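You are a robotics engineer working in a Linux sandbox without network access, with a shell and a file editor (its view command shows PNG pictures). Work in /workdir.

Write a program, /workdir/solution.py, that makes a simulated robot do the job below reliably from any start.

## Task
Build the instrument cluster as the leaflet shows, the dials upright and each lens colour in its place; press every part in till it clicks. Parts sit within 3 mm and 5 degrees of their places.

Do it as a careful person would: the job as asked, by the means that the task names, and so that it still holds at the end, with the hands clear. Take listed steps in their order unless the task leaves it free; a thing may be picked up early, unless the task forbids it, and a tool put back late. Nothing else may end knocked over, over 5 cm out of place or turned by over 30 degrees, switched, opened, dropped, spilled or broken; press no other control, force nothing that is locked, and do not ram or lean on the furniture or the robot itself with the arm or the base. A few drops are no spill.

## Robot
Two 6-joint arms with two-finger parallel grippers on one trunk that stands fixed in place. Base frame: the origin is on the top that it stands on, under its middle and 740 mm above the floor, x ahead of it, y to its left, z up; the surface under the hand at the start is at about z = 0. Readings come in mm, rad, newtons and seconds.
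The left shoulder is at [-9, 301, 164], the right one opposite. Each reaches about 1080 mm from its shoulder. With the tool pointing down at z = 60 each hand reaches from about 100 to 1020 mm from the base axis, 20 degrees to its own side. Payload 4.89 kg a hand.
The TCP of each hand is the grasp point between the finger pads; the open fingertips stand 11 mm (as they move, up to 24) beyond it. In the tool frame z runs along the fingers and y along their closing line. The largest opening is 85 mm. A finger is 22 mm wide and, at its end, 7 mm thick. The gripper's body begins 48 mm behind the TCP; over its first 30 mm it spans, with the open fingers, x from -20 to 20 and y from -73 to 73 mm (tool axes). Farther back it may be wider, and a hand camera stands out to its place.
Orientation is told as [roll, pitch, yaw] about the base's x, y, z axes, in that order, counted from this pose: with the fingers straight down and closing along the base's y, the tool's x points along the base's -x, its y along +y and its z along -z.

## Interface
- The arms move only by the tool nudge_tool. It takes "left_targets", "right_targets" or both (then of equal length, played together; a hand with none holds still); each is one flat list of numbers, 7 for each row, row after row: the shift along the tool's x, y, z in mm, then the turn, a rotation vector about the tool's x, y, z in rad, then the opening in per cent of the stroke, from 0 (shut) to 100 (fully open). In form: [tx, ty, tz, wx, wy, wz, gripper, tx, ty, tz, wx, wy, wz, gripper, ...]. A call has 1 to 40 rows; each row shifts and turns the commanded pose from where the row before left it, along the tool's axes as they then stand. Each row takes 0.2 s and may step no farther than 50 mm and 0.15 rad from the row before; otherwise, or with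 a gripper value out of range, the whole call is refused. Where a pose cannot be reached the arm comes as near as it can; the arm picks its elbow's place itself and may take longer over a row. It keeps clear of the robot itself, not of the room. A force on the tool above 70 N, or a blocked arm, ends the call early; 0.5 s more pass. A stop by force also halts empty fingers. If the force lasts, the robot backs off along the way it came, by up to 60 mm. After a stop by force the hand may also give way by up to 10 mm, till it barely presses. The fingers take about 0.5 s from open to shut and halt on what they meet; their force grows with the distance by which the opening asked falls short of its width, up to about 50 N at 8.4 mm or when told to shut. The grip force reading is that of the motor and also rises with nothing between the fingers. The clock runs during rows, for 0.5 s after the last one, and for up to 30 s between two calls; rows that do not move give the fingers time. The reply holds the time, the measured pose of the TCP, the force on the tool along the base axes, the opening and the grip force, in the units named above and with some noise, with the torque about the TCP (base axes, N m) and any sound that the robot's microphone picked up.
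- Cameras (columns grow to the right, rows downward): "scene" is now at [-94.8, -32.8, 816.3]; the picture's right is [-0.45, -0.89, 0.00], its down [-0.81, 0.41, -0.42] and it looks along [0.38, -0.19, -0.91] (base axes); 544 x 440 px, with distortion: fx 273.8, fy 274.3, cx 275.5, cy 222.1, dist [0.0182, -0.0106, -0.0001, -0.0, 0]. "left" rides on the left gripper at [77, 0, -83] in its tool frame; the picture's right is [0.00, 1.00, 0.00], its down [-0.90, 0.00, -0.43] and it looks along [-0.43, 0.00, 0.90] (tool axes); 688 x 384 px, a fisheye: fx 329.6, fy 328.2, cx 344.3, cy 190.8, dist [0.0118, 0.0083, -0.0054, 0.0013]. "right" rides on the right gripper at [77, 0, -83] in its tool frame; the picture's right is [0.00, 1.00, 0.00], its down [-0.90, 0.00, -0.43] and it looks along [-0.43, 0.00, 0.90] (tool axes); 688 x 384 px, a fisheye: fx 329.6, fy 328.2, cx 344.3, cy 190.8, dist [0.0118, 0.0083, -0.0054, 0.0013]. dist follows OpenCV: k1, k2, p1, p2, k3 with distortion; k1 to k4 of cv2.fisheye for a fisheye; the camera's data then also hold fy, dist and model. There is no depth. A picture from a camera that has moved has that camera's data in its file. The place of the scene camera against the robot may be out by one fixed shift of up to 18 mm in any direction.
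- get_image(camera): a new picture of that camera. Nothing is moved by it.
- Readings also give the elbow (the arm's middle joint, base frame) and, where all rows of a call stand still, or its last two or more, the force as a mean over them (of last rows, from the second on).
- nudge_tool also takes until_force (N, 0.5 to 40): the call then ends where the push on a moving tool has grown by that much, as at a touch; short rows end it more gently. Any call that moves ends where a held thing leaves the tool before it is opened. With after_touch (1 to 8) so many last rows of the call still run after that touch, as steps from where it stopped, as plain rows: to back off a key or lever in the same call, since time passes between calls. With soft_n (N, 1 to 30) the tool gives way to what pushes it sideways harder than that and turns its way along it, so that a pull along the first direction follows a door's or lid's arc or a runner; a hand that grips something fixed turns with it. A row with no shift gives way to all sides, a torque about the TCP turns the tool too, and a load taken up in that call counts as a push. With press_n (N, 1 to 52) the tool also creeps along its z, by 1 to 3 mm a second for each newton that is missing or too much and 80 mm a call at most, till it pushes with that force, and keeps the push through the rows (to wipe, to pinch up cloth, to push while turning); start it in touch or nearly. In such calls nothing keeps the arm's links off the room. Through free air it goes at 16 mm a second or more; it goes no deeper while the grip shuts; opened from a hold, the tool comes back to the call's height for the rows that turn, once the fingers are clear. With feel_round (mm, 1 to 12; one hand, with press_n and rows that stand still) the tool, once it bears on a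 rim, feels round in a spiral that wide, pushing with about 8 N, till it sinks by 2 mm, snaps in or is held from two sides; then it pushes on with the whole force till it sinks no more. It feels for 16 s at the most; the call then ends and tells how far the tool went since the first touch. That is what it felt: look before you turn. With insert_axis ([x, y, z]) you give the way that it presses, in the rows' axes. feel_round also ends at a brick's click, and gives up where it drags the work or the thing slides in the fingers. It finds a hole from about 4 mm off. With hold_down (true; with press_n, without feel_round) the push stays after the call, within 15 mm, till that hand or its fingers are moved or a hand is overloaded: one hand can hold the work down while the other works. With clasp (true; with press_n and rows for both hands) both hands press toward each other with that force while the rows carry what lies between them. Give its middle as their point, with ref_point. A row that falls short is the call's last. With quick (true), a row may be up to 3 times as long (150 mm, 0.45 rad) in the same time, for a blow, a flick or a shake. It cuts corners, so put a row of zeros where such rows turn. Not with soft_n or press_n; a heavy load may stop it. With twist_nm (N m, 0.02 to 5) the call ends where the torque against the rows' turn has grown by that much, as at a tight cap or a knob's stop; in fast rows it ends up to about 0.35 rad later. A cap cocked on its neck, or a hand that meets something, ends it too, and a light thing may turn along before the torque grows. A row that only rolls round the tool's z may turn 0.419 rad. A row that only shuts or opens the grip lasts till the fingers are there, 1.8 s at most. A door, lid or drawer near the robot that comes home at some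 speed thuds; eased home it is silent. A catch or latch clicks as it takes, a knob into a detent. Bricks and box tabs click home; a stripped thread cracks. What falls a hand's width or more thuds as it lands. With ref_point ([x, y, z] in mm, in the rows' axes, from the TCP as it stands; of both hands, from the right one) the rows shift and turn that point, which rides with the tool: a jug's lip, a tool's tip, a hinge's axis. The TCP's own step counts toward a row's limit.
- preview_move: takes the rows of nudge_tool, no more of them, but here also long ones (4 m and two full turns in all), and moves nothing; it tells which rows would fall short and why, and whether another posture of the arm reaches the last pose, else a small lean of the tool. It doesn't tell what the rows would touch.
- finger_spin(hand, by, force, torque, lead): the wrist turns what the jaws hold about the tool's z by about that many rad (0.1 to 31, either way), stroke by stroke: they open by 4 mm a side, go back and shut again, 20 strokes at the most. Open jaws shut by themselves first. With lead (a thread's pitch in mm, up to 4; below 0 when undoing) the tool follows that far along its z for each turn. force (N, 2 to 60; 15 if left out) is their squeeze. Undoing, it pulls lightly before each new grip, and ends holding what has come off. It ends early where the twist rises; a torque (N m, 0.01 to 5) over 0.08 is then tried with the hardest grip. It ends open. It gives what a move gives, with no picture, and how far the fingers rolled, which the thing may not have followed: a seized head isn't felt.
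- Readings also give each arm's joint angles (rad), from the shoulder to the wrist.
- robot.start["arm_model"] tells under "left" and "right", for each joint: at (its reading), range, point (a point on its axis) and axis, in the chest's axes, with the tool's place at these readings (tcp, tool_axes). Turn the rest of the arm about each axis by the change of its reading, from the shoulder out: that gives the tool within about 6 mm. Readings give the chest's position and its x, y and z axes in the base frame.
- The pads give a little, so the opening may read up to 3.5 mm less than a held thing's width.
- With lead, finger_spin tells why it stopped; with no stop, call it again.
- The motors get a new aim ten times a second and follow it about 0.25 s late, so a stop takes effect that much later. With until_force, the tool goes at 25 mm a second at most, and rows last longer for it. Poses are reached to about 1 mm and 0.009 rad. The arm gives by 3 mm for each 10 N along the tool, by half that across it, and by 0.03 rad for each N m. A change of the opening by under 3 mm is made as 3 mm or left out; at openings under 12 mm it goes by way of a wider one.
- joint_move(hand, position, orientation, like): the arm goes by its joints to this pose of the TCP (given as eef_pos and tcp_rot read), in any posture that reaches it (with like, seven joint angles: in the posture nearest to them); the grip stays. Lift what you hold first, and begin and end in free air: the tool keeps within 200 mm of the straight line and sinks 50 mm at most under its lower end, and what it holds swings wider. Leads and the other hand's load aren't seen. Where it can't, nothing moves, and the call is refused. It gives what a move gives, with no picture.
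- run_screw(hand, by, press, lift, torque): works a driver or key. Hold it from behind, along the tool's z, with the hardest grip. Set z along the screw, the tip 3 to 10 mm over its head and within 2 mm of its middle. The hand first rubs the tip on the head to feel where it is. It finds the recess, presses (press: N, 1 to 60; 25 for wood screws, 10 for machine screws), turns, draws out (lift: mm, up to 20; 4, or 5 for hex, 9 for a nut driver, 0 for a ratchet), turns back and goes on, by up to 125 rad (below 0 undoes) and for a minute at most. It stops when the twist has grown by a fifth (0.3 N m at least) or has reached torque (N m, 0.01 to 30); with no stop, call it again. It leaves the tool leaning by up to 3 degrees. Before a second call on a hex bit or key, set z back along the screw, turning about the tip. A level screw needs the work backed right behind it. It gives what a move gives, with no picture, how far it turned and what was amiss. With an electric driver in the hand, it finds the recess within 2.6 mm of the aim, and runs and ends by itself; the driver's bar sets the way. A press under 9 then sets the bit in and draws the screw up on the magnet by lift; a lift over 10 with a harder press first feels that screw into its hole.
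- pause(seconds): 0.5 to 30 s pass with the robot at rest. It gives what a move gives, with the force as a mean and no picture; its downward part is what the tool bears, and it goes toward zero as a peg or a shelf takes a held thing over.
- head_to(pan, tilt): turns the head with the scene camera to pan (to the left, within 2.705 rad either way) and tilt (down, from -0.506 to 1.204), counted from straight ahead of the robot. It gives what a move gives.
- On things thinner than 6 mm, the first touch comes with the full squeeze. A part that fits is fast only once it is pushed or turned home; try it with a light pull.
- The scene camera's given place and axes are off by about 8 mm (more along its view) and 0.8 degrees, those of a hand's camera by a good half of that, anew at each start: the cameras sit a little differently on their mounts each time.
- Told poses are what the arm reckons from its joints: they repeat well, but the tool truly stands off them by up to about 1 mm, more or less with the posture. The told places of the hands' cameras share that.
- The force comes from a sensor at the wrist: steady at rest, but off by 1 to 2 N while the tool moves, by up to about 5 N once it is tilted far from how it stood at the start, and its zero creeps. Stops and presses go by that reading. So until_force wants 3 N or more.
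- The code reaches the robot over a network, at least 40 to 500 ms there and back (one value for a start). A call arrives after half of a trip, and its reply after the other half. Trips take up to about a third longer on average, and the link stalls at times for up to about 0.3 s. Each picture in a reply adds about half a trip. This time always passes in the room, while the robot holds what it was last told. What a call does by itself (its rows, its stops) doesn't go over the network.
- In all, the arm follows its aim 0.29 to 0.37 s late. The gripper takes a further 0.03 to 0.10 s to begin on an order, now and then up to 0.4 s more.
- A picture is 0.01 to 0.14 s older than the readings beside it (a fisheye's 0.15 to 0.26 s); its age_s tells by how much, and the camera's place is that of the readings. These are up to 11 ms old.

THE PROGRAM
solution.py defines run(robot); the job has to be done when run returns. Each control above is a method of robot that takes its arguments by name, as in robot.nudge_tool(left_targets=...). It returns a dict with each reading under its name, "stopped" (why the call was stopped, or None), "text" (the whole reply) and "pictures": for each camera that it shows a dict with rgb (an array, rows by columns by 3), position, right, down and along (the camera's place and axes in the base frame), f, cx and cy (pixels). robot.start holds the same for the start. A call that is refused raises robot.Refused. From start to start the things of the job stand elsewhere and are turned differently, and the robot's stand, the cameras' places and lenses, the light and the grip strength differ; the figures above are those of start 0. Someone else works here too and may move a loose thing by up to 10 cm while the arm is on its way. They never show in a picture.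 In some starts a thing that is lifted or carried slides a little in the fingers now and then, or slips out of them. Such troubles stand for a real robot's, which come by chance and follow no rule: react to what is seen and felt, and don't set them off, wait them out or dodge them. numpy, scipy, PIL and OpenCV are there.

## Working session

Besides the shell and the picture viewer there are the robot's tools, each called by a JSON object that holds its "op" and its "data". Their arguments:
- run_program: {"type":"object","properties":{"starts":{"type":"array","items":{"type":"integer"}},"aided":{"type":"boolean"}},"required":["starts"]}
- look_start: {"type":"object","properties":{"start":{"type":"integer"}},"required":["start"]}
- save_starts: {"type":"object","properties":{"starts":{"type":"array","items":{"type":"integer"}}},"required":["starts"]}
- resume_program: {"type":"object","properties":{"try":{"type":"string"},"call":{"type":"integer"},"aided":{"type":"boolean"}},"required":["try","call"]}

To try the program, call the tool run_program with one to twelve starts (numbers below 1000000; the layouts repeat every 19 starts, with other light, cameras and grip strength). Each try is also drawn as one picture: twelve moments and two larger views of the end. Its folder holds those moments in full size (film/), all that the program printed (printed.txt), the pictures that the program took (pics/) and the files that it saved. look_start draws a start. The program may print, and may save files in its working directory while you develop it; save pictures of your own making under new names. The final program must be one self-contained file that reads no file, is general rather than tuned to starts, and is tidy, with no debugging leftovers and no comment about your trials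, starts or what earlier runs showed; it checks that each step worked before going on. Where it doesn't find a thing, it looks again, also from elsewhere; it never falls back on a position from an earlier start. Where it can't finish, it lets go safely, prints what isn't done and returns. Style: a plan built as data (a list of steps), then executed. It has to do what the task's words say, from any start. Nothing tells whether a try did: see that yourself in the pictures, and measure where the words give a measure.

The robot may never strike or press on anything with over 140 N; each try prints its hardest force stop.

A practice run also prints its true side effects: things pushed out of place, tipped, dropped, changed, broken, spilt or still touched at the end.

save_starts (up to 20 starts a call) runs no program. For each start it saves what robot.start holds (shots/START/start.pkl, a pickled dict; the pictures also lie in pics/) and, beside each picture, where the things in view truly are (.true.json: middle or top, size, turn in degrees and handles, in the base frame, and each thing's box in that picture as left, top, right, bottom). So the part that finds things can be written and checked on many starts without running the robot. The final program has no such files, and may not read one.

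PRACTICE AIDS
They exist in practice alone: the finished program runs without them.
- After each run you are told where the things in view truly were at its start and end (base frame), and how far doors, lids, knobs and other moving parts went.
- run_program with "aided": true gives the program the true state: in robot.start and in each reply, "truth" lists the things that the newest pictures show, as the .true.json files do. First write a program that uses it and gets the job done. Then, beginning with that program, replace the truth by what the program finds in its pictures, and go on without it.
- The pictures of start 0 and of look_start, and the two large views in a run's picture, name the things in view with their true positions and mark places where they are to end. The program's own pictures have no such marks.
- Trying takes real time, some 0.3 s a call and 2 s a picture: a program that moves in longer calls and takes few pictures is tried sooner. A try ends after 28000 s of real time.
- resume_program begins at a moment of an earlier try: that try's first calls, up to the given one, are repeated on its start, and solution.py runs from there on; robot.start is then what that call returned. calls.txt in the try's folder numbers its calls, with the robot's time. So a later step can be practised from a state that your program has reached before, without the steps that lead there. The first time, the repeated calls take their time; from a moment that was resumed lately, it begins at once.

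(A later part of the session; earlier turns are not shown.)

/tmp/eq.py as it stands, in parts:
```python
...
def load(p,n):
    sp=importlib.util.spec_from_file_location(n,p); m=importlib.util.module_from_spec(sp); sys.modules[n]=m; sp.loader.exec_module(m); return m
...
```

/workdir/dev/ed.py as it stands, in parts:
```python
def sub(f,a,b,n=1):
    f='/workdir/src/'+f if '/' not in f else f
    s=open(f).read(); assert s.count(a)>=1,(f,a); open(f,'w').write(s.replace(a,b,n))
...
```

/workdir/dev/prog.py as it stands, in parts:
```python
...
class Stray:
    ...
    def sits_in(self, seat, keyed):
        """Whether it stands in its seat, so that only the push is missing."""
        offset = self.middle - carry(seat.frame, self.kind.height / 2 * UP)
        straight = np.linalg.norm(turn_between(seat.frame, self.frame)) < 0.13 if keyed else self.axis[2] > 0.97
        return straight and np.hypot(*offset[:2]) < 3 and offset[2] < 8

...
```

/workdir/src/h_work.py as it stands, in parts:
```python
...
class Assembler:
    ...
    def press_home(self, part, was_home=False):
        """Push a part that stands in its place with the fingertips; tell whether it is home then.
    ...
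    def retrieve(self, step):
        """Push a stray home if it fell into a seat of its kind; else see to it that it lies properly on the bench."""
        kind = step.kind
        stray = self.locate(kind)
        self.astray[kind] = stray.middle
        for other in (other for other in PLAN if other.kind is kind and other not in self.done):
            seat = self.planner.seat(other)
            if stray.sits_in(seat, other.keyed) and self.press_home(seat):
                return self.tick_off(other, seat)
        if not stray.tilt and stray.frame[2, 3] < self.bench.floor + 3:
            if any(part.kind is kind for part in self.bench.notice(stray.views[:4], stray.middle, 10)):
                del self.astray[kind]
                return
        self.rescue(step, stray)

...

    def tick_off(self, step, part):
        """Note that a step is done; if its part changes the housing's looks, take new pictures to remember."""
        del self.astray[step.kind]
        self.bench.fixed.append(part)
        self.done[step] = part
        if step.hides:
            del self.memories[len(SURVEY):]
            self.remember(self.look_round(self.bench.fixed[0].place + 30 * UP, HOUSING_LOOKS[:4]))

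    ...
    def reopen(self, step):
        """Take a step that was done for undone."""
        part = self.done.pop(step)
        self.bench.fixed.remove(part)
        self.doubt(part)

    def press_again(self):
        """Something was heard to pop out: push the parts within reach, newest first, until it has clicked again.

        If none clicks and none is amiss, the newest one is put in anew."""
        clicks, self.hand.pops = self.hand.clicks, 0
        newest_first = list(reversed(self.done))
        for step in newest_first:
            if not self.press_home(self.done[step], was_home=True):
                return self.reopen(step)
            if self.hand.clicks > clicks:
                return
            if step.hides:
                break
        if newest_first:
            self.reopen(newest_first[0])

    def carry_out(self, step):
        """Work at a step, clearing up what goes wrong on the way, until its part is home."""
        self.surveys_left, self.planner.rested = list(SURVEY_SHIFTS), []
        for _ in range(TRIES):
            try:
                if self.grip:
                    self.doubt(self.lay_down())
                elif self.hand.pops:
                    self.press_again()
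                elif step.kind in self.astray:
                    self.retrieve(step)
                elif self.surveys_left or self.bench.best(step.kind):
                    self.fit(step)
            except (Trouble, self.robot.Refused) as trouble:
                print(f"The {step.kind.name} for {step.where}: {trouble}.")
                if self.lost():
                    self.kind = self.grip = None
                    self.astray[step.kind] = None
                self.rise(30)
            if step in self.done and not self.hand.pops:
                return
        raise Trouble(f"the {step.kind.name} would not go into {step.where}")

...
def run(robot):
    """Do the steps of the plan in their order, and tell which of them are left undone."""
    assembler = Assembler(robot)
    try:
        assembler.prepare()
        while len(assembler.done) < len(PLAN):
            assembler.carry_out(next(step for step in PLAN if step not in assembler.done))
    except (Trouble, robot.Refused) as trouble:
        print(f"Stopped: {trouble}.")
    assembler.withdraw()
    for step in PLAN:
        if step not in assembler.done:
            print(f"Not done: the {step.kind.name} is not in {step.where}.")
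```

```bash
cd /workdir; cat src/b_arm.py; cat src/g_plan.py; cat dev/t_log.py; cat dev/build.sh dev/ls.sh dev/lg.sh
```

```text
# ---------------------------------------------------------------------------------------------
# The arm
# ---------------------------------------------------------------------------------------------

STROKE, PAD_WIDTH, SPIN_LIMIT, ROLL_LIMIT = 85.0, 22.0, 2.92, 1.2
UPPER_ARM, FOREARM, SIDE_OFFSET, WRIST_LINK, WRIST_TO_TCP = 425.0, 392.0, 134.0, 100.0, 242.0
BASE_OVERHANG = 100.0


def fingertip(opening):
    """How far the fingertips stand beyond the TCP."""
    return float(np.interp(opening, [12, 25, 42, 59, 72, 85], [24.1, 23.9, 22.3, 19.3, 15.7, 11.0]))


def balls(start, end, radius, spacing=20.0):
    """A capsule as rows of (x, y, z, radius)."""
    count = int(np.linalg.norm(np.subtract(end, start)) / spacing) + 2
    return np.column_stack([np.linspace(start, end, count), np.full(count, radius)])


@functools.lru_cache
def gripper_shape(opening):
    """Balls that fill the gripper and its camera, in the tool frame."""
    tip, half = fingertip(opening), opening / 2
    shape = [balls([0, 0, -105], [0, 0, -130], 42), balls([0, -22, -80], [0, 22, -80], 18, 12),
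             balls([45, -14, -92], [45, 14, -92], 16), balls([82, -14, -100], [82, 14, -100], 18),
             [[*(40 * heading(angle) - 86 * UP), 8] for angle in np.radians(range(0, 360, 18))]]
    for side in (-1, 1):
        for x in (-10, -5, 0, 5, 10):
            shape.append(balls([x, side * (half + 1), tip - 1], [x, side * (half + 6), tip - 1], 1, 3))
        for x in (-7.5, -2.5, 2.5, 7.5):
            shape.append(balls([x, side * (half + 3.5), tip - 3.5], [x, side * (half + 3.5), tip - 38], 3.5, 5))
        for x in (-4, 4):
            shape.append(balls([x, side * (half + 7.5), tip - 14], [x, side * (half + 10), tip - 38], 3.5, 5))
        knuckle, crank = [side * (half + 25.5), tip - 51], [side * (55 + 0.17 * half), -64 - 0.54 * half]
        for x in (-8, 8):
            shape.append(balls([x, side * (half + 8), tip - 44], [x, *knuckle], 6.5, 7))
            shape.append(balls([x, *knuckle], [x, *crank], 7, 9))
            shape.append(balls([x, *crank], [x, side * 30, -84], 8, 12))
        for x in (-14, 0, 14):
            shape.append(balls([x, side * (half + 7.5), tip - 45], [x, side * 13, -77], 6, 7))
    return np.vstack(shape)


def placed(frame, shape):
    """Balls given in a frame, told in that frame's parent."""
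    return np.column_stack([carry(frame, shape[:, :3]), shape[:, 3]])


def gap(first, second):
    """The least room between two sets of balls."""
    return (cdist(first[:, :3], second[:, :3]) - first[:, 3:] - second[:, 3]).min()


HEAD_POST = np.vstack([balls([0, 0, -10], [0, 0, 20], 54), balls([0, 0, 20], [0, 0, 90], 38),
                       balls([0, 0, 100], [-40, 0, 800], 26)]
                      + [balls([-40, y, 102], [64, y, 102], 15, 12) for y in (-18, 0, 18)])


class Linkage:
    """An arm's links. A posture is (pan, reach of the wrist, TCP height, pitch, roll, spin)."""

    def __init__(self, start, side):
        self.inward, self.others = 1 if side == "right" else -1, HEAD_POST
        first_joint = start["arm_model"][side]["point"][0]
        self.shoulder = np.array(start["chest position"]) + np.array(first_joint) @ np.array(start["chest axes"])
        foot = self.shoulder * [1, 1, 0]
        collar = [[*(foot + (BASE_OVERHANG - 22) * heading(angle) + 52 * UP), 22]
                  for angle in np.radians(range(0, 360, 12))]
        self.base = np.vstack([balls(foot, foot + 10 * UP, 76), collar, balls(foot, self.shoulder + 20 * UP, 62)])

    def posture(self, tool):
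        """The posture in which the tool has this pose."""
        along = tool[:3, 2]
        wrist = tool[:3, 3] - WRIST_TO_TCP * along - self.shoulder
        reach = np.sqrt(max(wrist[0] ** 2 + wrist[1] ** 2 - SIDE_OFFSET ** 2, 0.0))
        pan = np.arctan2(wrist[1], wrist[0]) - self.inward * np.arctan2(SIDE_OFFSET, reach)
        ahead, aside = heading(pan), heading(pan + self.inward * np.pi / 2)
        pitch = np.arctan2(along @ ahead, -along[2])
        link = ahead * np.cos(pitch) + UP * np.sin(pitch)
        spin = np.arctan2(link @ tool[:3, 1], -link @ tool[:3, 0])
        return np.array([pan, reach, tool[2, 3], pitch, np.arcsin(along @ aside), spin])

    def tool(self, posture):
        """The tool's pose in this posture."""
        pan, reach, height, pitch, roll, spin = posture
        ahead, aside = heading(pan), heading(pan + self.inward * np.pi / 2)
        link = ahead * np.cos(pitch) + UP * np.sin(pitch)
        along = (ahead * np.sin(pitch) - UP * np.cos(pitch)) * np.cos(roll) + aside * np.sin(roll)
        across = np.cross(link, along)
        axes = np.column_stack([across * np.sin(spin) - link * np.cos(spin),
                                across * np.cos(spin) + link * np.sin(spin), along])
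        place = self.shoulder + reach * ahead + SIDE_OFFSET * aside + WRIST_TO_TCP * along
        return pose([place[0], place[1], height], axes)

    def joints(self, tool):
        """Elbow, end of the forearm and the wrist's two bends, and the direction of the shoulder's axis."""
        pan, _, _, pitch, _, _ = self.posture(tool)
        ahead, aside = heading(pan), heading(pan + self.inward * np.pi / 2)
        wrist = tool[:3, 3] - WRIST_TO_TCP * tool[:3, 2]
        middle = wrist - WRIST_LINK * (ahead * np.cos(pitch) + UP * np.sin(pitch))
        out, rise = (middle - self.shoulder) @ ahead, middle[2] - self.shoulder[2]
        span = max(np.hypot(out, rise), 50.0)
        bend = np.arccos(min(1.0, (UPPER_ARM ** 2 + span ** 2 - FOREARM ** 2) / (2 * UPPER_ARM * span)))
        lift = np.arctan2(rise, out) + bend
        elbow = self.shoulder + UPPER_ARM * (ahead * np.cos(lift) + UP * np.sin(lift))
        return elbow, middle - SIDE_OFFSET * aside, middle, wrist, aside

    def links(self, tool):
        """Balls for base and upper arm, and balls for forearm and wrist, at this pose of the tool."""
        elbow, first, middle, wrist, aside = self.joints(tool)
        inner = [self.base, balls(self.shoulder, self.shoulder + 158 * aside, 62),
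                 balls(self.shoulder + 138 * aside, elbow + 138 * aside, 52)]
        outer = [balls(first, elbow, 50, 30), balls(first - 8 * aside, middle, 50), balls(middle, wrist, 50),
                 balls(wrist - 20 * tool[:3, 2], wrist + 100 * tool[:3, 2], 46)]
        return np.vstack(inner), np.vstack(outer)

    def room(self, tool, shape):
        """The room that arm and hand leave to the robot itself; below 0 where the arm cannot stand so."""
        _, first, _, wrist, _ = self.joints(tool)
        first_out, wrist_out = (np.linalg.norm(joint - np.minimum(self.shoulder, [np.inf, np.inf, joint[2]]))
                                for joint in (first, wrist))
        roll, spin = np.abs(self.posture(tool)[4:])
        limits = min(3 * (first_out - 149), 3 * (wrist_out - 201), 200 * (SPIN_LIMIT - spin), 200 * (ROLL_LIMIT - roll))
        if limits < 0:
            return limits
        (inner, outer), hand = self.links(tool), placed(tool, shape)
        return min(limits, gap(inner, hand), 2 * gap(self.others, np.vstack([outer, hand])) - 8)

    def swing(self, first, second):
        """Poses of a swing round the arm's own base, on which no joint winds up."""
        a, b = self.posture(first), self.posture(second)
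        count = int(np.ceil(np.max(np.abs(b - a) / [0.09, 35, 35, 0.1, 0.1, 0.12]))) or 1
        return [self.tool(a + (b - a) * k / count) for k in range(1, count)] + [second]


class Hand:
    """One arm with its gripper. Rows count from the commanded pose, so that is tracked as aim."""

    def __init__(self, robot, side):
        self.robot, self.side, self.clicks, self.pops = robot, side, 0, 0
        self.read(robot.start)
        self.aim, self.opening = self.pose, min(self.width, STROKE)

    def read(self, reply):
        """Take over a reply's readings and count the sounds in it."""
        axes = Rotation.from_euler("xyz", reply[self.side + "_tcp_rot"]).as_matrix() @ FINGERS_DOWN
        self.pose = pose(reply[self.side + "_eef_pos"], axes)
        self.force = np.array(reply[self.side + "_wrist_force"], float)
        self.width = reply[self.side + "_grip_width"]
        self.stopped = reply["stopped"]
        self.clicks += "snap" in reply["text"]
        self.pops += "pop" in reply["text"]

    def rows(self, poses):
        """The argument that makes the robot go through the poses."""
        rows = []
        for last, here in zip([self.aim] + poses, poses):
            shift = last[:3, :3].T @ (here[:3, 3] - last[:3, 3])
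            rows += [*shift, *turn_between(last, here), 100 * self.opening / STROKE]
        return {self.side + "_targets": [float(value) for value in rows]}

    def move(self, *goals, opening=None, step=45.0, rest=0, **options):
        """Go through the goals on straight ways; tell whether that ran to its end."""
        if opening is not None:
            self.opening = float(np.clip(opening, 0, STROKE))
        poses = [self.aim]
        for goal in goals:
            poses += between(poses[-1], goal, step, 0.14)
        poses = poses[1:] + [poses[-1]] * rest
        for first in range(0, len(poses), 40):
            part = poses[first:first + 40]
            self.read(self.robot.nudge_tool(**self.rows(part), **options))
            self.track(part[-1], lost=bool(self.stopped) or "press_n" in options)
            if self.stopped:
                return False
        return True

    def settle(self, goal, point, within=0.4):
        """Work off the arm's play until the point, given in the tool frame, stands where the goal puts it."""
        for _ in range(6):
            turn = turn_between(self.pose, goal)
            miss = carry(goal, point) - carry(self.pose, point)
            if np.hypot(*miss[:2]) < within and np.linalg.norm(turn) < 0.03 * within:
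                return
            self.move(shifted(turned(self.aim, 0.6 * turn), 0.7 * miss), rest=1)

    def track(self, aim, lost):
        """Keep the believed aim within the arm's play of the measured pose, less what it gives."""
        along = self.pose[:3, 2]
        load = self.force if np.linalg.norm(self.force) > 4 else np.zeros(3)
        free = shifted(self.pose, -0.15 * (load + along * (along @ load)))
        shift, rotation = aim[:3, 3] - free[:3, 3], turn_between(free, aim)
        play = 0.0 if lost else 1.0
        self.aim = shifted(turned(free, np.clip(rotation, -0.012 * play, 0.012 * play)),
                           np.clip(shift, -1.2 * play, 1.2 * play))

    def can_go(self, goals):
        """Ask the robot whether the arm gets through the goals without meeting itself."""
        keep = np.unique(np.linspace(0, len(goals) - 1, 40).round().astype(int))
        try:
            reply = self.robot.preview_move(**self.rows([goals[k] for k in keep]))
        except self.robot.Refused:
            return False
        return "every row is in reach" in reply["text"]


# ---------------------------------------------------------------------------------------------
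# The plan, as the leaflet shows it, and the choice of grips and ways
# ---------------------------------------------------------------------------------------------

@dataclass(eq=False)
class Step:
    """One part to put in: the leaflet's picture, the place in the housing's frame, its underside's height, the push.

    A keyed part goes in only upright; one that hides covers what went in before it."""
    picture: int
    kind: Kind
    where: str
    place: tuple
    height: float
    push: float
    keyed: bool = False
    hover: float = 15.0
    hides: bool = False


SHORT_OF_LIP = (LEFT_WELL[0] - 0.8, LEFT_WELL[1])  # the speedometer's key barely clears the housing's far lip
LENS_ROW = [ORANGE_LENS, GREEN_LENS, BLUE_LENS, RED_LENS, ORANGE_LENS]
PLAN = [
    *(Step(1, BULB, f"socket {n + 1}", SOCKETS[n], 20.0, 42) for n in (4, 3, 2, 1, 0)),
    Step(2, SPEEDOMETER, "the left well", SHORT_OF_LIP, 15.5, 48, keyed=True),
    Step(2, FUEL_GAUGE, "the right well", RIGHT_WELL, 15.5, 48, keyed=True),
    Step(3, COVER, "the housing", (0, 0), 21.5, 48, keyed=True, hover=30, hides=True),
    Step(4, LARGE_BEZEL, "the left window", LEFT_WELL, 43.5, 45),
    Step(4, SMALL_BEZEL, "the right window", RIGHT_WELL, 43.5, 45),
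    *(Step(5, LENS_ROW[n], f"hole {n + 1}", SOCKETS[n], 42.5, 35) for n in (1, 3, 0, 2, 4)),
]
AMPLE_ROOM, AMPLE_FREEDOM, SURE_FREEDOM = 5.0, 40.0, 32.0
GIVE = 16.0  # how far the arm gives under its hardest push
TAKING, LETTING_GO = (5, 8, 14), (4, 7, 11)  # how much wider than a part the fingers may open


@dataclass(eq=False)
class Stance:
    """A grip on a part: the tool's pose, its way up, the fingers' opening, their room and the arm's own freedom."""
    part: Part
    grip: Grip
    tool: np.ndarray
    way_up: np.ndarray
    opening: float
    room: float
    freedom: float
    score: float

    def above(self, height):
        return shifted(self.tool, height * self.way_up)

    @property
    def lookout(self):
        """From where the camera sees the part."""
        return shifted(self.above(45), -25 * self.tool[:3, 2])


def load_shape(kind, grip):
    """Balls that fill a held part, in the tool frame."""
    return placed(inverse(grip.hold), kind.shape)


def righted(kind, tilt, grip):
    """The least tilt to which a held stray can be turned and still be set down, and the grip as it is then."""
    inside = inverse(turned_over(kind, tilt)) @ grip.hold
    for left in np.linspace(0, tilt, 61):
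        hold = turned_over(kind, left) @ inside
        hand = placed(hold, gripper_shape(grip.width + LETTING_GO[-1]))
        if -hold[2, 2] > 0.45 and (hand[:, 2] - margined(hand[:, 3])).min() > -1:
            break
    return left, Grip(hold, grip.width, 0.0, False)


class Planner:
    """Chooses grips, resting places and ways. It keeps in mind the stances that failed and the places used."""

    def __init__(self, linkage, bench):
        self.linkage, self.bench, self.tried, self.rested = linkage, bench, [], []

    def stance(self, part, grip, gapes=TAKING, give=0.0):
        """Rate a grip on a part, with the best of the openings; None if the arm cannot stand so.

        To push, the arm must be free to aim lower than it stands, by as much as it gives."""
        gapes, but = (gapes, None) if grip.drag is None else ((0,), part)
        tool, shape = part.frame @ grip.hold, gripper_shape(grip.width + gapes[-1])
        freedom = min(self.linkage.room(shifted(tool, -give * UP), shape), AMPLE_FREEDOM)
        if freedom <= 0 or self.bench.room(self.linkage.links(tool)[1]) < 3:
            return None
        way_up, higher = UP, self.linkage.room(shifted(tool, 45 * UP), shape)
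        if not give and higher < min(freedom - 1, SURE_FREEDOM):
            aslant = tool[:3, 2] / tool[2, 2]
            way_up, higher = max((way_up, higher), (aslant, self.linkage.room(shifted(tool, 45 * aslant), shape)),
                                 key=lambda pair: pair[1])
< truncated lines 301-334 >
... heading(part.yaw + yaw)
            if self.bench.distance(np.linspace(core, core + drag, length // 2).reshape(-1, 3), part).min() <= least:
                continue
            frame, part.frame = part.frame, shifted(part.frame, drag)
            roomy = any(stance.room > 3 and stance.freedom > 20 for stance in self.picks(part, False))
            ends = [self.stance(part, stance.grip) for stance in stances[:12]] if roomy else []
            part.frame = frame
            for stance in [stance for stance, end in zip(stances, ends) if end and end.room > 2][:3]:
                yield replace(stance, grip=replace(stance.grip, drag=drag))

    def seat(self, step, yaw=0.0):
        """A step's part as it stands when it is home."""
        place = pose([*step.place, step.height], about_z(yaw))
        return Part(step.kind, self.bench.fixed[0].frame @ place @ step.kind.upright)

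    def seats(self, step, grip):
        """The stances in which a part, held so, is home; best first."""
        yaws = [0.0] if step.keyed else ANY_YAW
        return self.ranked([(self.seat(step, yaw), grip) for yaw in yaws], LETTING_GO, GIVE)

    def takes(self, step, part):
        """Stances to take a part in: first those that serve to put it in, then those that serve to move it.

        Dragging is preferred to a cramped grip, unless the part has not followed."""
        def serves(stance):
            return not stance.grip.fits or any(seat.room > 0.3 and seat.freedom > SURE_FREEDOM
                                               for seat in self.seats(step, stance.grip))

        direct = self.picks(part, True)
        best = [stance for stance in direct if stance.room >= 2.4 and stance.freedom > 15 and not self.tried]
        yield from filter(serves, best)
        others = sorted((stance for stance in direct + self.picks(part, False) if stance not in best),
                        key=lambda stance: -stance.score - stance.grip.fits)
        good = [stance for stance in others if stance.room >= 1.2 and stance.score > 0][:12]
        yield from filter(serves, good)
        drags = itertools.islice(self.drags(part), 9)
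        cramped = filter(serves, (stance for stance in others if stance not in good))
        sticks = sum(stance.grip.drag is not None for stance in self.tried) > 1
        yield from itertools.chain(cramped, drags) if sticks else itertools.chain(drags, cramped)

    def rescues(self, stray, parts):
        """Stances to take a toppled part in; the farther it can then be righted, the better."""
        def worth(stance):
            left = abs(righted(stray.kind, stray.tilt, stance.grip)[0])
            return stance.score - 20 * left - 4 * stance.grip.edge - 20 * (stance.room < 1.2)

        return sorted(self.ranked((part, grip) for part in parts for grip in part.kind.grips), key=worth, reverse=True)

    def rests(self, kind, grip, near):
        """Stances to lay a held part down in, where it can be taken again with a grip that fits."""
        spots = Grid((140, -600), (460, 20), 20.0).points(self.bench.floor).reshape(-1, 3)
        free = self.bench.distance(spots + 3 * UP) - min(kind.radius, 55)
        reach = np.linalg.norm((spots - self.linkage.shoulder)[:, :2], axis=1)
        cost = 0.15 * np.maximum(340 - reach, 0) + 0.03 * np.linalg.norm(spots - near, axis=1) - np.minimum(free, 45)
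        cost += 25 * (cdist(spots, np.reshape(self.rested, (-1, 3))) < 70).sum(1)
        for index in (index for index in np.argsort(cost) if free[index] > 6):
            parts = [Part(kind, pose(spots[index], about_z(yaw)), 1.0) for yaw in ANY_YAW[::2]]
            parts = [part for part in parts if self.bench.distance(carry(part.frame, kind.shape[:, :3])).min() > 6]
            for stance in self.ranked([(part, grip) for part in parts], LETTING_GO):
                again = (self.stance(stance.part, other, (14,)) for other in kind.grips if other.fits)
                if stance.room > 3 and any(new and new.room > 4 and new.freedom > SURE_FREEDOM for new in again):
                    yield stance

    def ways(self, start, goal, shape, loaded):
        """Ways up, across and down to the goal that keep clear of everything; the lowest first.

        A load follows the lie of the land, so that it has not far to fall."""
        def underside(tool):
            ends = placed(tool, shape)
            return (ends[:, 2] - ends[:, 3]).min() - self.bench.floor

        def raised(tool, height):
            return shifted(tool, (height - underside(tool)) * UP)

        def stretched(tool):
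            return self.linkage.tool(np.maximum(self.linkage.posture(tool), [-np.inf, 300] + [-np.inf] * 4))

        def clear(tool):
            return (self.bench.room(np.vstack([placed(tool, shape), self.linkage.links(tool)[1]])) > 8
                    and self.linkage.room(tool, shape) > 0)

        def clear_height(tool, low):
            heights = (low + more for more in (0, 8, 18, 28, 40, 55, 80, 130))
            return next((height for height in heights if clear(raised(tool, height))), low)

        ramps = -25 * np.maximum(np.abs(np.arange(-8, 9)) - 1, 0)
        for roundabout, least in itertools.product((False, True), (18 if loaded else 40, 60, 120)):
            corners = [start, stretched(start), stretched(goal), goal] if roundabout else [start, goal]
            track = [start] + [tool for ends in zip(corners, corners[1:]) for tool in self.linkage.swing(*ends)]
            heights = [clear_height(tool, max(least, 0 if loaded and 0 < k < len(track) - 1 else underside(tool)))
                       for k, tool in enumerate(track)]
            heights = ndimage.grey_dilation(np.array(heights, float), structure=ramps, mode="nearest")
            way = list(map(raised, track, heights))
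            if all(map(clear, way)):
                yield [way[0], *way, way[-1], goal]




import pickle, time, re
DEV = dict(pics=True); RESUME = None
plain_run = run
def run(robot):
    log = open('log.txt', 'w'); rec = []; states = {}; state = dict(n=0, clock=0, truth=None)
    def L(*a): print('%4d %5.0f' % (state['n'], state['clock']), *a, file=log, flush=True)
    class R:
        start = robot.start; Refused = robot.Refused
        def __getattr__(s, name):
            def f(**k):
                r = getattr(robot, name)(**k); state['n'] += 1; state['clock'] = r.get('clock', state['clock'])
                if name == 'get_image':
                    state['truth'] = r.get('truth'); h = A.hand
                    rec.append(dict(n=state['n'], tool=h.pose, pic=r['pictures'][k['camera']], truth=r.get('truth'), width=h.width, tag=state.pop('tag', 'look'),
                                    kind=A.kind and A.kind.name, hold=A.grip and A.grip.hold, mount=A.camera.mount))
                elif name == 'nudge_tool':
                    snd = re.findall(r'heard[^\n]*', r['text']); opt = {x: y for x, y in k.items() if 'targets' not in x and x != 'insert_axis'}
                    if r['stopped'] or snd or 'press_n' in opt:
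                        L('   ', opt, np.round(r['right_eef_pos'], 1), 'F', np.round(r['right_wrist_force']), 'w', r['right_grip_width'], snd, (r['stopped'] or '')[:150])
                elif name == 'preview_move' and 'every row is in reach' not in r['text']:
                    L('    preview:', r['text'][:130].replace('\n', ' '))
                return r
            return f
    if RESUME:
        R.start = dict(RESUME['start'], **robot.start); state['n'] = RESUME['n']
    A = Assembler(R())
    import builtins; globals()['print'] = lambda *a, file=None, flush=True: builtins.print(*a, file=file, flush=True) or file or L('  SAY', *a)
    def peek(tag, kind, frame):
        if not state['truth'] or not DEV['pics']: return
        state['tag'] = tag; A.robot.get_image(camera='right'); t = state['truth']; t = t['things'] if isinstance(t, dict) else t
        h = 6 if kind is BULB else kind.height / 2; c = carry(frame, [0, 0, h]); t = [x for x in t or [] if kind.name in x['name']]
        if t:
            x = min(t, key=lambda x: np.linalg.norm(np.array(x['centre']) - c))
            L('   ', tag, 'truth-belief', np.round(np.array(x['centre']) - c, 1), 'z', x['foot_top_z'], 'yaw', x['yaw'], 'bel', round(np.degrees(np.arctan2(frame[1, 0], frame[0, 0]))), 'w', A.hand.width)
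    def wrap_(name, after=None, before=None):
        f = getattr(A, name)
        def g(*a, **k):
            if before: before(*a)
            r = f(*a, **k)
            if after: after(r, *a)
            return r
        setattr(A, name, g)
    D = lambda u: 'at %s az%d lean%.2f w%d fit%d edge%d room%.1f free%d' % (str(u.part.place.round().astype(int)) + ('' if u.grip.drag is None else ' DRAG%s' % u.grip.drag.round()), np.degrees(np.arctan2(u.tool[1, 1], u.tool[0, 1])) - 90, u.grip.lean, u.grip.width, u.grip.fits, u.grip.edge, u.room, u.freedom)
    held = lambda: A.hand.pose @ inverse(A.grip.hold)
    def save(st):
        L('STEP', st.kind.name, st.where); b = A.bench; ser = lambda ps: [(p.kind.name, p.frame, p.score) for p in ps]
        states[state['n']] = dict(step=PLAN.index(st), cam=(A.camera.mount, A.camera.tints), floor=b.floor, fixed=ser(b.fixed), loose=ser(b.loose), hints=ser(b.hints), done=[(PLAN.index(k), b.fixed.index(p)) for k, p in A.done.items()], heights=b.heights.astype('f2'), aim=A.hand.aim, opening=A.hand.opening, shoulder=A.linkage.shoulder, others=A.linkage.others)
    wrap_('carry_out', before=save)
    wrap_('approach', lambda r, *a: L('  take', D(r), 'score %.2f' % r.part.score))
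    wrap_('take', lambda r, *a: (L('  gripped', A.hand.width), DEV.get('all') and peek('gripped', A.kind, held())))
    wrap_('lower', lambda r, *a: L('  lowered', D(r), 'miss', (A.hand.pose[:3, 3] - r.tool[:3, 3]).round(1)))
    wrap_('press_home', lambda r, p: L('  PRESS_HOME', p.kind.name, r))
    wrap_('release', lambda r, u: DEV.get('all') and peek('released', u.part.kind, u.part.frame), lambda u: L('  release miss', (held()[:3, 3] - u.part.place).round(1), 'F', A.hand.force.round()))
    st0 = A.hand.settle
    def settle(goal, point, *a):
        m = []; mv = A.hand.move
        def rec_(*x, **k):
            m.append((*(carry(goal, point) - carry(A.hand.pose, point))[:2].round(1), *(turn_between(A.hand.pose, goal) * 1000).round())); return mv(*x, **k)
        A.hand.move = rec_
        try: st0(goal, point, *a)
        finally: del A.hand.move
        DEV.setdefault('settle', []).append(m); pickle.dump(DEV['settle'], open('settle.pkl', 'wb'))
    A.hand.settle = settle
    def truth_of(kind):
        t = {}
        for r in rec[-25:]:
            for x in (r['truth']['things'] if isinstance(r['truth'], dict) else r['truth']) or []:
                if kind.name in x['name']: t[x['name'], tuple(np.round(np.array(x['centre']) / 6))] = x
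        return list(t.values())
    def located(r, kind):
        DEV['locates'][-1]['end'] = state['n']; pickle.dump(DEV['locates'], open('loc.pkl', 'wb'))
        s = r; t = min(truth_of(kind) or [None], key=lambda x: x and np.linalg.norm(np.array(x['centre']) - s.middle))
        L('  LOCATED', kind.name, s.middle.round(1), 'axis', s.axis.round(2), 'tilt', round(np.degrees(s.tilt)), 'score %.1f' % s.score, 'TRUE', t and {k: v for k, v in t.items() if k in ('centre', 'yaw', 'tilt', 'foot_top_z')}, 'cpu', round(time.process_time()))
    def locating(kind):
        L('  LOCATE', kind.name, 'cpu', round(time.process_time())); b = A.bench; ser = lambda ps: [(p.kind.name, p.frame, p.score) for p in ps]
        DEV.setdefault('locates', []).append(dict(n=state['n'], kind=kind.name, fixed=ser(b.fixed), loose=ser(b.loose), floor=b.floor, heights=b.heights.astype('f2'), cam=(A.camera.mount, A.camera.tints),
            memories=[(v.tool, [p.kind.name for p in f], [p.frame for p in f]) for v, f in A.memories]))
        pickle.dump(DEV['locates'], open('loc.pkl', 'wb'))
    wrap_('locate', located, locating)
    wrap_('search', before=lambda k: L('  SEARCH', k.name)); wrap_('retrieve', lambda r, k: L('  RETRIEVED', k.kind.name, k.kind in A.astray)); wrap_('come_down', lambda r, u: L('  down miss', (carry(A.hand.pose, inverse(u.grip.hold)[:3, 3]) - u.part.place).round(1), u.part.kind.name, 'free%d' % u.freedom), before=lambda u: A.astray and L('  rescue', D(u)))
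    DEV['L'], DEV['state'] = L, state
    wrap_('survey', before=lambda *a: L('  SURVEY'))
    try: main(A)
    finally:
        pickle.dump(rec, open('rec.pkl', 'wb')); pickle.dump(states, open('states.pkl', 'wb')); print('calls', state['n'], 'clock', state['clock'], 'cpu', round(time.process_time()))
def restore(A):
    S = RESUME; K = {k.name: k for k in LOOSE_KINDS + [HOUSING, RACK]}; b = A.bench; de = lambda ps: [Part(K[n], f, s) for n, f, s in ps]
    A.camera.mount, A.camera.tints = S['cam']; b.floor = S['floor']; b.fixed, b.loose, b.hints = de(S['fixed']), de(S['loose']), de(S['hints'])
    b.heap_up(S['heights'].astype(float)); A.hand.aim, A.hand.opening, A.linkage.shoulder = S['aim'], S['opening'], S['shoulder']
    A.linkage.others = S.get('others', HEAD_POST)
    A.done = {PLAN[k]: b.fixed[i] for k, i in S.get('done', [])}
    R = pickle.load(open(S['dir'] + '/rec.pkl', 'rb')); states = pickle.load(open(S['dir'] + '/states.pkl', 'rb')); first = states[min(states)]
    def view(r): return View(r['pic'], r['tool'], A.camera, np.vstack([*A.linkage.links(r['tool']), A.linkage.others, placed(r['tool'], gripper_shape(round(r['width'])))]))
    A.memories = [(view(r).bared(de(first['loose'])), b.fixed[:2]) for r in R if r['n'] <= min(states)]
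    if any(p.kind is COVER for p in b.fixed):
        del A.memories[len(SURVEY):]
        n, at = min((n, s) for n, s in states.items() if s['step'] == 8)
        if S.get('retaken'): A.memories += [(view(r).bared(de(at['loose'])), b.fixed[:10]) for r in [r for r in R if r['n'] <= n][-4:]]
def main(A):
    global Assembler
    if RESUME: restore(A); A.prepare = lambda: None
    del PLAN[DEV.get('last', 99):]
    if 'setup' in DEV: DEV['setup'](A)
    Assembler = lambda robot: A
    plain_run(A.robot)
#!/bin/bash
cd /workdir
cat src/*.py > dev/prog.py
if [ -n "$1" ]; then cat dev/prog.py "$@" > solution.py; else cp dev/prog.py solution.py; fi
python3 -m py_compile solution.py && wc -l solution.py
#!/bin/bash
# ls.sh RUN : only the troubles
for d in /workdir/runs/$1*; do echo "== $d"; grep -E "DROP|LOCATED|SAY|GAVE|RETRIEVED.*False|limit|PRESS_HOME" $d/log.txt | sed -e "s/'foot_top_z'/z/; s/'centre'://; s/'//g; s/\.0\([],]\)/\1/g; s/   */ /g; s/; the commanded.*//; s/SAY The [a-z ]* for [a-z0-9 ]*:/ /; s/ cpu [0-9]*$//" | cut -c1-190; done
#!/bin/bash
# lg.sh RUN : condensed log
for d in /workdir/runs/$1*; do echo "== $d"; sed -e 's/stopped in row [0-9]* (right hand): //; s/the force on the tool changed.*/TOUCH/; s/it sank and bears.*/SANK/; s/truth-belief/t-b/; s/   */ /g; s/; the commanded.*//' $d/log.txt | awk '/preview:/{n++; if(n>2) next} !/preview:/{if(n>2) print "   ("n" previews)"; n=0} {print}' | cut -c1-200; done
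```

```bash
cd /workdir; for f in runs/0{27,30,33,45,47,51,54}*/log.txt; do if grep -q "pop" $f; then echo "== $f"; grep -n -E "pop|PRESS_HOME|STEP|snap" $f | grep -B2 -A4 "pop" | sed -e 's/stopped in row [0-9]* (right hand): //; s/   */ /g' | cut -c1-150; fi; done | head -150
```

```text
== runs/027_start66/log.txt
71: 270 515 STEP cover the housing
86: 311 609 {'press_n': 52} [ 355. -261. 65.8] F [-15. -3. 54.] w 35.3 ['heard: snap'] 
88: 313 613 {} [ 354.8 -261. 65.9] F [-0. -1. -0.] w 46.1 ['heard: pop'] 
91: 321 626 {'press_n': 52} [ 354.3 -260.1 72.2] F [-14. -3. 52.] w 0.0 ['heard: snap'] 
93: 325 631 PRESS_HOME cover True
94: 325 631 STEP large bezel the left window
99: 338 659 {'press_n': 45, 'feel_round': 4} [ 354.4 -219.2 68. ] F [ 0. -1. 0.] w 57.6 ['heard: snap'] it sank and bears again, or is held from two s
== runs/030_start75/log.txt
75: 264 608 STEP cover the housing
85: 294 676 {'press_n': 48, 'feel_round': 4} [ 355.5 -261.6 66.9] F [-0. 2. 1.] w 35.2 ['heard: snap'] it sank and bears again, or is held from two si
87: 296 679 {} [ 355.5 -261.6 66.8] F [-0. 0. -1.] w 46.4 ['heard: pop'] 
88: 301 687 {'until_force': 5} [ 354.9 -261. 72.5] F [-0. 1. 1.] w 0.0 ['heard: snap'] the force on the tool changed by as much as was asked; the comm
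92: 306 697 PRESS_HOME cover True
93: 306 697 STEP large bezel the left window
103: 341 773 {'press_n': 45, 'feel_round': 4} [ 354.5 -220.1 68.1] F [1. 1. 1.] w 57.6 ['heard: snap'] it sank and bears again, or is held from two si
== runs/033_start89/log.txt
68: 279 505 STEP speedometer the left well
74: 298 546 {'press_n': 52} [ 354. -220.9 44.6] F [-14. -3. 52.] w 55.5 ['heard: snap'] 
75: 299 548 {} [ 353.7 -221.1 44.7] F [7. 3. 2.] w 55.5 ['heard: pop'] 
77: 300 550 {} [ 353.7 -221.1 44.7] F [ 0. 0. -1.] w 66.5 ['heard: snap'] 
82: 313 570 PRESS_HOME speedometer True
83: 313 570 STEP fuel gauge the right well
88: 325 602 {'press_n': 48, 'feel_round': 4} [ 354.3 -297.7 45.3] F [0. 0. 1.] w 45.2 ['heard: snap'] it sank and bears again, or is held from two sid
90: 328 606 STEP cover the housing
95: 340 636 {'press_n': 48, 'feel_round': 4} [ 354.6 -262.4 66.4] F [ 0. -1. -0.] w 35.2 ['heard: snap'] it sank and bears again, or is held from two 
97: 342 639 {} [ 354.6 -262.4 66.6] F [-0. -0. -0.] w 46.5 ['heard: pop'] 
98: 353 653 {'until_force': 5} [ 354.5 -261.7 71.9] F [0. 0. 1.] w 0.0 ['heard: snap'] the force on the tool changed by as much as was asked; the comm
102: 358 661 PRESS_HOME cover True
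103: 358 661 STEP large bezel the left window
113: 387 712 {'press_n': 52} [ 354.3 -220.6 77.5] F [-14. -3. 52.] w 49.2 ['heard: snap'] 
== runs/033_start90/log.txt
82: 302 545 STEP cover the housing
92: 335 607 {'press_n': 48, 'feel_round': 4} [ 304.3 -212. 66.3] F [-0. 2. 1.] w 35.4 ['heard: snap'] it sank and bears again, or is held from two sid
94: 337 610 {} [ 304.2 -212. 66.3] F [-0. 0. 0.] w 47.3 ['heard: pop'] 
95: 344 619 {'until_force': 5} [ 304.4 -211.2 71.9] F [0. 0. 1.] w 0.0 ['heard: snap'] the force on the tool changed by as much as was asked; the comm
99: 349 627 PRESS_HOME cover True
100: 349 627 STEP large bezel the left window
110: 381 686 {'press_n': 45, 'feel_round': 4} [ 301.1 -170.9 69.5] F [1. 0. 2.] w 58.1 ['heard: snap'] it sank and bears again, or is held from two si
== runs/033_start96/log.txt
89: 309 604 STEP cover the housing
100: 341 678 {'press_n': 52} [ 304.3 -411.6 65.2] F [-14. 6. 52.] w 35.2 ['heard: snap'] 
101: 342 680 {} [ 303.6 -411.3 65.6] F [6. 0. 4.] w 35.2 ['heard: pop'] 
105: 355 704 {'press_n': 52} [ 304.5 -410.9 71.7] F [-15. 6. 52.] w 0.0 ['heard: snap'] 
107: 359 710 PRESS_HOME cover True
108: 359 710 STEP large bezel the left window
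113: 378 745 {'press_n': 45, 'feel_round': 4} [ 304. -369.9 67.7] F [0. 0. 3.] w 58.0 ['heard: snap'] it sank and bears again, or is held from two sid
== runs/045_start88/log.txt
90: 402 767 STEP cover the housing
116: 578 1097 {'press_n': 48, 'feel_round': 4} [ 304.8 -211.3 66.4] F [-2. 0. 3.] w 35.3 ['heard: snap'] it sank and bears again, or is held from two 
118: 580 1100 {} [ 304.7 -211.3 66.4] F [-0. 1. 0.] w 46.3 ['heard: pop'] 
121: 586 1111 {'press_n': 52} [ 303.5 -210.7 71.7] F [-13. -4. 53.] w 0.0 ['heard: snap'] 
123: 590 1116 PRESS_HOME cover True
124: 606 1135 STEP large bezel the left window
129: 618 1164 {'press_n': 45, 'feel_round': 4} [ 304.3 -169.7 67.7] F [0. 1. 2.] w 57.6 ['heard: snap'] it sank and bears again, or is held from two s
== runs/045_start92/log.txt
68: 258 485 STEP cover the housing
78: 290 549 {'press_n': 48, 'feel_round': 4} [ 354.4 -262.3 66.6] F [ 2. -0. -2.] w 35.2 ['heard: snap'] it sank and bears again, or is held from two 
80: 292 551 {} [ 354.4 -262.3 66.6] F [-0. 1. -0.] w 46.0 ['heard: pop'] 
83: 299 561 {'press_n': 52} [ 355.5 -261. 72.1] F [-1. 1. 1.] w 0.0 ['heard: snap'] the force on the tool passed its limit at 70 N (the readings are f
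85: 303 565 PRESS_HOME cover True
86: 319 582 STEP large bezel the left window
96: 349 634 {'press_n': 52} [ 355.1 -220. 77.5] F [-10. -1. 52.] w 49.2 ['heard: snap'] 
== runs/045_start93/log.txt
85: 391 702 STEP cover the housing
90: 403 738 {'press_n': 48, 'feel_round': 4} [ 354.3 -212.3 67.4] F [0. 1. 2.] w 35.3 ['heard: snap'] it sank and bears again, or is held from two sid
92: 405 740 {} [ 354.2 -212.3 67.3] F [0. 0. 0.] w 45.9 ['heard: pop'] 
95: 415 755 {'press_n': 52} [ 353.4 -211.3 71.9] F [-14. -4. 52.] w 0.0 ['heard: snap'] 
97: 419 761 PRESS_HOME cover True
98: 435 777 STEP large bezel the left window
108: 469 837 {'press_n': 52} [ 353.1 -169.3 78.1] F [-14. -2. 51.] w 47.5 ['heard: snap'] 
== runs/047_start102/log.txt
74: 268 572 STEP cover the housing
79: 286 620 {'press_n': 48, 'feel_round': 4} [ 353.9 -260.8 65.9] F [1. 2. 2.] w 35.1 ['heard: snap'] it sank and bears again, or is held from two sid
81: 288 622 {} [ 353.8 -260.8 65.9] F [-0. 0. 1.] w 46.4 ['heard: pop'] 
82: 293 631 {'until_force': 5} [ 354.3 -260.9 71.9] F [0. 1. 1.] w 0.0 ['heard: snap'] the force on the tool changed by as much as was asked; the comm
86: 298 640 PRESS_HOME cover True
87: 314 661 STEP large bezel the left window
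97: 347 724 {'press_n': 45, 'feel_round': 4} [ 354.8 -219.4 69.1] F [ 1. 1. -0.] w 58.0 ['heard: snap'] it sank and bears again, or is held from two s
== runs/047_start104/log.txt
69: 258 515 STEP cover the housing
79: 291 578 {'press_n': 48, 'feel_round': 4} [ 355.5 -260.8 66.8] F [ 0. -1. 1.] w 35.3 ['heard: snap'] it sank and bears again, or is held from two s
81: 293 581 {} [ 355.5 -260.8 66.7] F [-0. 0. -0.] w 46.0 ['heard: pop'] 
84: 299 590 {'press_n': 52} [ 354.3 -261.4 72.1] F [-14. -2. 53.] w 0.0 ['heard: snap'] 
86: 303 596 PRESS_HOME cover True
87: 319 612 STEP large bezel the left window
92: 337 647 {'press_n': 45, 'feel_round': 4} [ 354. -219.4 69.9] F [ 1. -0. -0.] w 57.5 ['heard: snap'] it sank and bears again, or is held from two s
== runs/047_start106/log.txt
93: 347 826 {'press_n': 45, 'feel_round': 4} [ 354. -219.7 70.4] F [-0. -0. 0.] w 57.6 ['heard: snap'] it sank and bears again, or is held from two si
95: 350 831 STEP small bezel the right window
100: 362 862 {'press_n': 45, 'feel_round': 4} [ 353.6 -296.8 69.7] F [-0. 0. -2.] w 48.0 ['heard: snap, pop'] it sank and bears again, or is held from
104: 370 878 {'press_n': 52} [ 353.7 -296.8 79.2] F [-15. 0. 53.] w 38.0 ['heard: snap'] 
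107: 374 886 PRESS_HOME small bezel True
112: 389 913 PRESS_HOME large bezel True
113: 389 913 STEP green lens hole 2
== runs/051_start112/log.txt
76: 318 569 STEP cover the housing
81: 334 610 {'press_n': 48, 'feel_round': 4} [ 354. -211.9 66.8] F [ 0. -1. 2.] w 35.1 ['heard: snap'] it sank and bears again, or is held from two si
83: 336 612 {} [ 353.9 -211.9 66.8] F [ 0. -0. 1.] w 45.9 ['heard: pop'] 
84: 359 641 {'until_force': 5} [ 354.3 -210.7 71.7] F [0. 0. 2.] w 0.0 ['heard: snap'] the force on the tool changed by as much as was asked; the comm
88: 366 649 PRESS_HOME cover True
89: 366 649 STEP large bezel the left window
99: 392 699 {'press_n': 31.2} [ 354.6 -169.7 77.8] F [-4. -3. 27.] w 47.5 ['heard: snap'] 
== runs/051_start114/log.txt
76: 312 552 STEP cover the housing
86: 342 609 {'press_n': 48, 'feel_round': 4} [ 304.8 -211.6 66.9] F [ 1. -1. -1.] w 35.1 ['heard: snap'] it sank and bears again, or is held from two 
88: 344 611 {} [ 304.8 -211.6 66.9] F [-0. 0. -0.] w 46.4 ['heard: pop'] 
91: 367 639 {'press_n': 31.2} [ 304.2 -211.1 71.9] F [-9. -3. 33.] w 0.0 ['heard: snap'] 
93: 373 645 PRESS_HOME cover True
94: 373 645 STEP large bezel the left window
99: 392 684 {'press_n': 45, 'feel_round': 4} [ 300.2 -170.9 71.3] F [ 0. 0. -1.] w 58.0 ['heard: snap'] it sank and bears again, or is held from two s
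== runs/054_start123/log.txt
90: 292 527 STEP cover the housing
103: 327 594 {'press_n': 52} [ 354.2 -261.4 65.8] F [-15. -3. 50.] w 35.1 ['heard: snap'] 
104: 328 595 {} [ 353.4 -261.6 66.1] F [5. 0. 3.] w 35.1 ['heard: pop'] 
108: 356 631 {'press_n': 31.2} [ 354.5 -261.3 71.8] F [-9. -2. 33.] w 0.0 ['heard: snap'] 
109: 357 632 {} [ 353.1 -261.5 72.2] F [ 2. -0. 2.] w 0.0 ['heard: pop'] 
111: 362 636 PRESS_HOME cover True
114: 369 646 {'press_n': 31.2} [ 354.3 -261.2 72. ] F [-8. 2. 32.] w 0.0 ['heard: snap'] 
115: 372 648 {} [ 352.6 -260.8 74.2] F [-0. -1. -1.] w 0.0 ['heard: pop'] 
117: 375 651 PRESS_HOME cover True
120: 384 663 {'press_n': 31.2} [ 354.5 -260.7 71.8] F [-9. -1. 33.] w 0.0 ['heard: snap'] 
121: 385 664 {} [ 353.8 -261.1 71.9] F [1. 0. 3.] w 0.0 ['heard: pop'] 
123: 390 668 PRESS_HOME cover True
126: 396 677 {'press_n': 31.2} [ 354.1 -260.7 71.9] F [-8. 2. 29.] w 0.0 ['heard: snap'] 
127: 399 679 {} [ 352.5 -261. 74.1] F [-1. 0. 0.] w 0.0 ['heard: pop'] 
129: 402 682 PRESS_HOME cover True
132: 413 696 {'press_n': 31.2} [ 354.1 -260.8 71.8] F [-10. -2. 32.] w 0.0 ['heard: snap'] 
133: 414 697 {} [ 353.3 -261.4 72. ] F [1. 1. 2.] w 0.0 ['heard: pop'] 
135: 419 701 PRESS_HOME cover True
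138: 430 715 {'press_n': 31.2} [ 354.2 -260.6 71.8] F [-10. -2. 32.] w 0.0 ['heard: snap'] 
139: 431 717 {} [ 353.5 -261. 72. ] F [ 1. -0. 2.] w 0.0 ['heard: pop'] 
141: 436 720 PRESS_HOME cover True
144: 442 729 {'press_n': 31.2} [ 354.5 -260.8 71.8] F [-8. -1. 31.] w 0.0 ['heard: snap'] 
145: 443 730 {} [ 353.8 -261.2 72.2] F [ 0. -0. 3.] w 0.0 ['heard: pop'] 
147: 448 734 PRESS_HOME cover True
150: 455 744 {'press_n': 31.2} [ 354.6 -261. 71.9] F [-6. -3. 31.] w 0.0 ['heard: snap'] 
151: 456 745 {} [ 353.9 -261.4 72.1] F [ 1. -0. 3.] w 0.0 ['heard: pop'] 
153: 461 749 PRESS_HOME cover True
156: 470 761 {'press_n': 31.2} [ 354.5 -260.7 71.8] F [-10. -3. 32.] w 0.0 ['heard: snap'] 
157: 471 762 {} [ 352.8 -261. 72.3] F [ 2. -1. 3.] w 0.0 ['heard: pop'] 
159: 476 766 PRESS_HOME cover True
162: 483 775 {'press_n': 31.2} [ 353.9 -261. 72. ] F [-10. -2. 32.] w 0.0 ['heard: snap'] 
163: 484 777 {} [ 353. -261.6 72.1] F [1. 0. 2.] w 0.0 ['heard: pop'] 
165: 489 781 PRESS_HOME cover True
168: 496 790 {'press_n': 31.2} [ 354.4 -260.8 71.7] F [-10. -2. 32.] w 0.0 ['heard: snap'] 
169: 497 792 {} [ 353.4 -261.2 72.2] F [1. 0. 2.] w 0.0 ['heard: pop'] 
171: 502 796 PRESS_HOME cover True
174: 510 806 {'press_n': 31.2} [ 354.4 -261. 71.8] F [-8. -1. 32.] w 0.0 ['heard: snap'] 
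175: 511 808 {} [ 353.6 -261.4 72.2] F [1. 0. 3.] w 0.0 ['heard: pop'] 
```

```bash
cd /workdir; cat > dev/n1.py <<'E'
import glob,re,sys,collections
sounds=collections.Counter()
for f in sorted(sum((glob.glob('runs/%s*/log.txt'%r) for r in sys.argv[1:]),[])):
    net=0; k=0; bad=[]
    for l in open(f):
        for h in re.findall(r"'heard: ([^']*)'",l):
            sounds[h]+=1; net+=h.count('snap')-h.count('pop')
        if ' STEP ' in l:
            if net!=k: bad.append((k,net))
            k+=1
    if bad or net!=15: print(f,k,net,bad[:3])
print(sounds)
E
python3 dev/n1.py 027 030 033 045 047 051 054; sed -n 1,30p src/a_geometry.py
```

```text
runs/027_start65/log.txt 3 2 []
runs/027_start70/log.txt 2 1 []
runs/027_start71/log.txt 5 4 []
runs/030_start77/log.txt 12 11 []
runs/033_start83/log.txt 11 10 []
runs/033_start85/log.txt 10 9 []
runs/047_start103/log.txt 5 4 []
runs/047_start95/log.txt 8 7 []
runs/051_start115/log.txt 5 4 []
runs/054_start123/log.txt 8 6 [(6, 5), (7, 6)]
Counter({'snap': 851, 'pop': 28, 'snap, pop': 2})
"""Build the instrument cluster with the right arm, guided by its hand camera, its wrist force and the clicks.

PLAN lists the parts in the leaflet's order. For each one the Assembler finds it, takes it (laying it down
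for a better grip if need be), feels it into its place and pushes until it clicks. A part that falls or does
not go in is searched for, set right and tried again."""
import copy
import functools
import itertools
from dataclasses import dataclass, field, replace

import cv2
import numpy as np
from scipy import ndimage
from scipy.optimize import least_squares
from scipy.spatial.distance import cdist
from scipy.spatial.transform import Rotation

# ---------------------------------------------------------------------------------------------
# Poses: 4 x 4 matrices in the base frame, in mm and rad
# ---------------------------------------------------------------------------------------------

UP = np.array([0.0, 0.0, 1.0])
FINGERS_DOWN = np.diag([-1.0, 1.0, -1.0])


class Trouble(Exception):
    """Something did not go as it should; the message says what."""


def unit(vectors):
```

```bash
cd /workdir/dev; cat ed.py; python3 - <<'E'
from ed import *
sub('b_arm.py','''    """One arm with its gripper. Rows count from the commanded pose, so that is tracked as aim."""

    def __init__(self, robot, side):
        self.robot, self.side, self.clicks, self.pops = robot, side, 0, 0
''','''    """One arm with its gripper. Rows count from the commanded pose, so that is tracked as aim.

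    clicks counts the clicks heard, catches those that no pop has undone."""

    def __init__(self, robot, side):
        self.robot, self.side, self.clicks, self.catches = robot, side, 0, 0
''')
sub('b_arm.py','''        self.clicks += "snap" in reply["text"]
        self.pops += "pop" in reply["text"]
''','''        click, pop = "snap" in reply["text"], "pop" in reply["text"]
        self.clicks, self.catches = self.clicks + click, max(0, self.catches + click - pop)
''')
sub('h_work.py','''            if stray.sits_in(seat, other.keyed) and self.press_home(seat):
''','''            if stray.sits_in(seat, other.keyed) and self.press_home(seat, was_home=self.sprung() < 0):
''')
sub('h_work.py','''    def tick_off(self, step, part):
''','''    def sprung(self):
        """How many more steps are taken for done than the clicks and pops bear out."""
        return len(self.done) - self.hand.catches

    def tick_off(self, step, part):
''')
sub('h_work.py','''        self.done[step] = part
''','''        self.done[step] = part
        self.hand.catches = min(self.hand.catches, len(self.done))
''')
sub('h_work.py','''        clicks, self.hand.pops = self.hand.clicks, 0
        newest_first = list(reversed(self.done))
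''','''        clicks, newest_first = self.hand.clicks, list(reversed(self.done))
''')
sub('h_work.py','''        if newest_first:
            self.reopen(newest_first[0])
''','''        self.reopen(newest_first[0])
''')
sub('h_work.py','elif self.hand.pops:','elif self.sprung() > 0:')
sub('h_work.py','if step in self.done and not self.hand.pops:','if step in self.done and not self.sprung():')
sub('h_work.py','''            print(f"Not done: the {step.kind.name} is not in {step.where}.")''','''            print(f"Not done: the {step.kind.name} is not in {step.where}.")
    if assembler.sprung() > 0:
        print("Not done: a part that popped out is not home again.")''')
E
grep -n "pops\|catches" ../src/*.py t_log.py; grep -h "sank and bears" ../runs/054_start117/calls.txt | head -2
```

```text
def sub(f,a,b,n=1):
    f='/workdir/src/'+f if '/' not in f else f
    s=open(f).read(); assert s.count(a)>=1,(f,a); open(f,'w').write(s.replace(a,b,n))
def cut(f,a,b,new):
    f='/workdir/src/'+f if '/' not in f else f
    s=open(f).read(); i=s.index(a); j=s.index(b,i+1) if b else len(s); open(f,'w').write(s[:i]+new+s[j:])
../src/b_arm.py:140:    clicks counts the clicks heard, catches those that no pop has undone."""
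../src/b_arm.py:143:        self.robot, self.side, self.clicks, self.catches = robot, side, 0, 0
../src/b_arm.py:155:        self.clicks, self.catches = self.clicks + click, max(0, self.catches + click - pop)
../src/h_work.py:406:        """How many more steps are taken for done than the clicks and pops bear out."""
../src/h_work.py:407:        return len(self.done) - self.hand.catches
../src/h_work.py:414:        self.hand.catches = min(self.hand.catches, len(self.done))
```

```bash
cd /workdir/dev; python3 - <<'E'
from ed import *
sub('h_work.py','if step in self.done and not self.sprung():','if step in self.done and self.sprung() <= 0:')
sub('/workdir/dev/t_log.py',"    R = pickle.load(open(S['dir'] + '/rec.pkl', 'rb'));","    A.hand.catches = len(A.done)\n    R = pickle.load(open(S['dir'] + '/rec.pkl', 'rb'));")
E
cd ..; dev/build.sh; awk 'length>120' solution.py | wc -l; python3 -m pyflakes solution.py 2>&1 | head; dev/build.sh dev/t_log.py
```

```text
2016 solution.py
0
python3.13: No module named pyflakes
2124 solution.py
```

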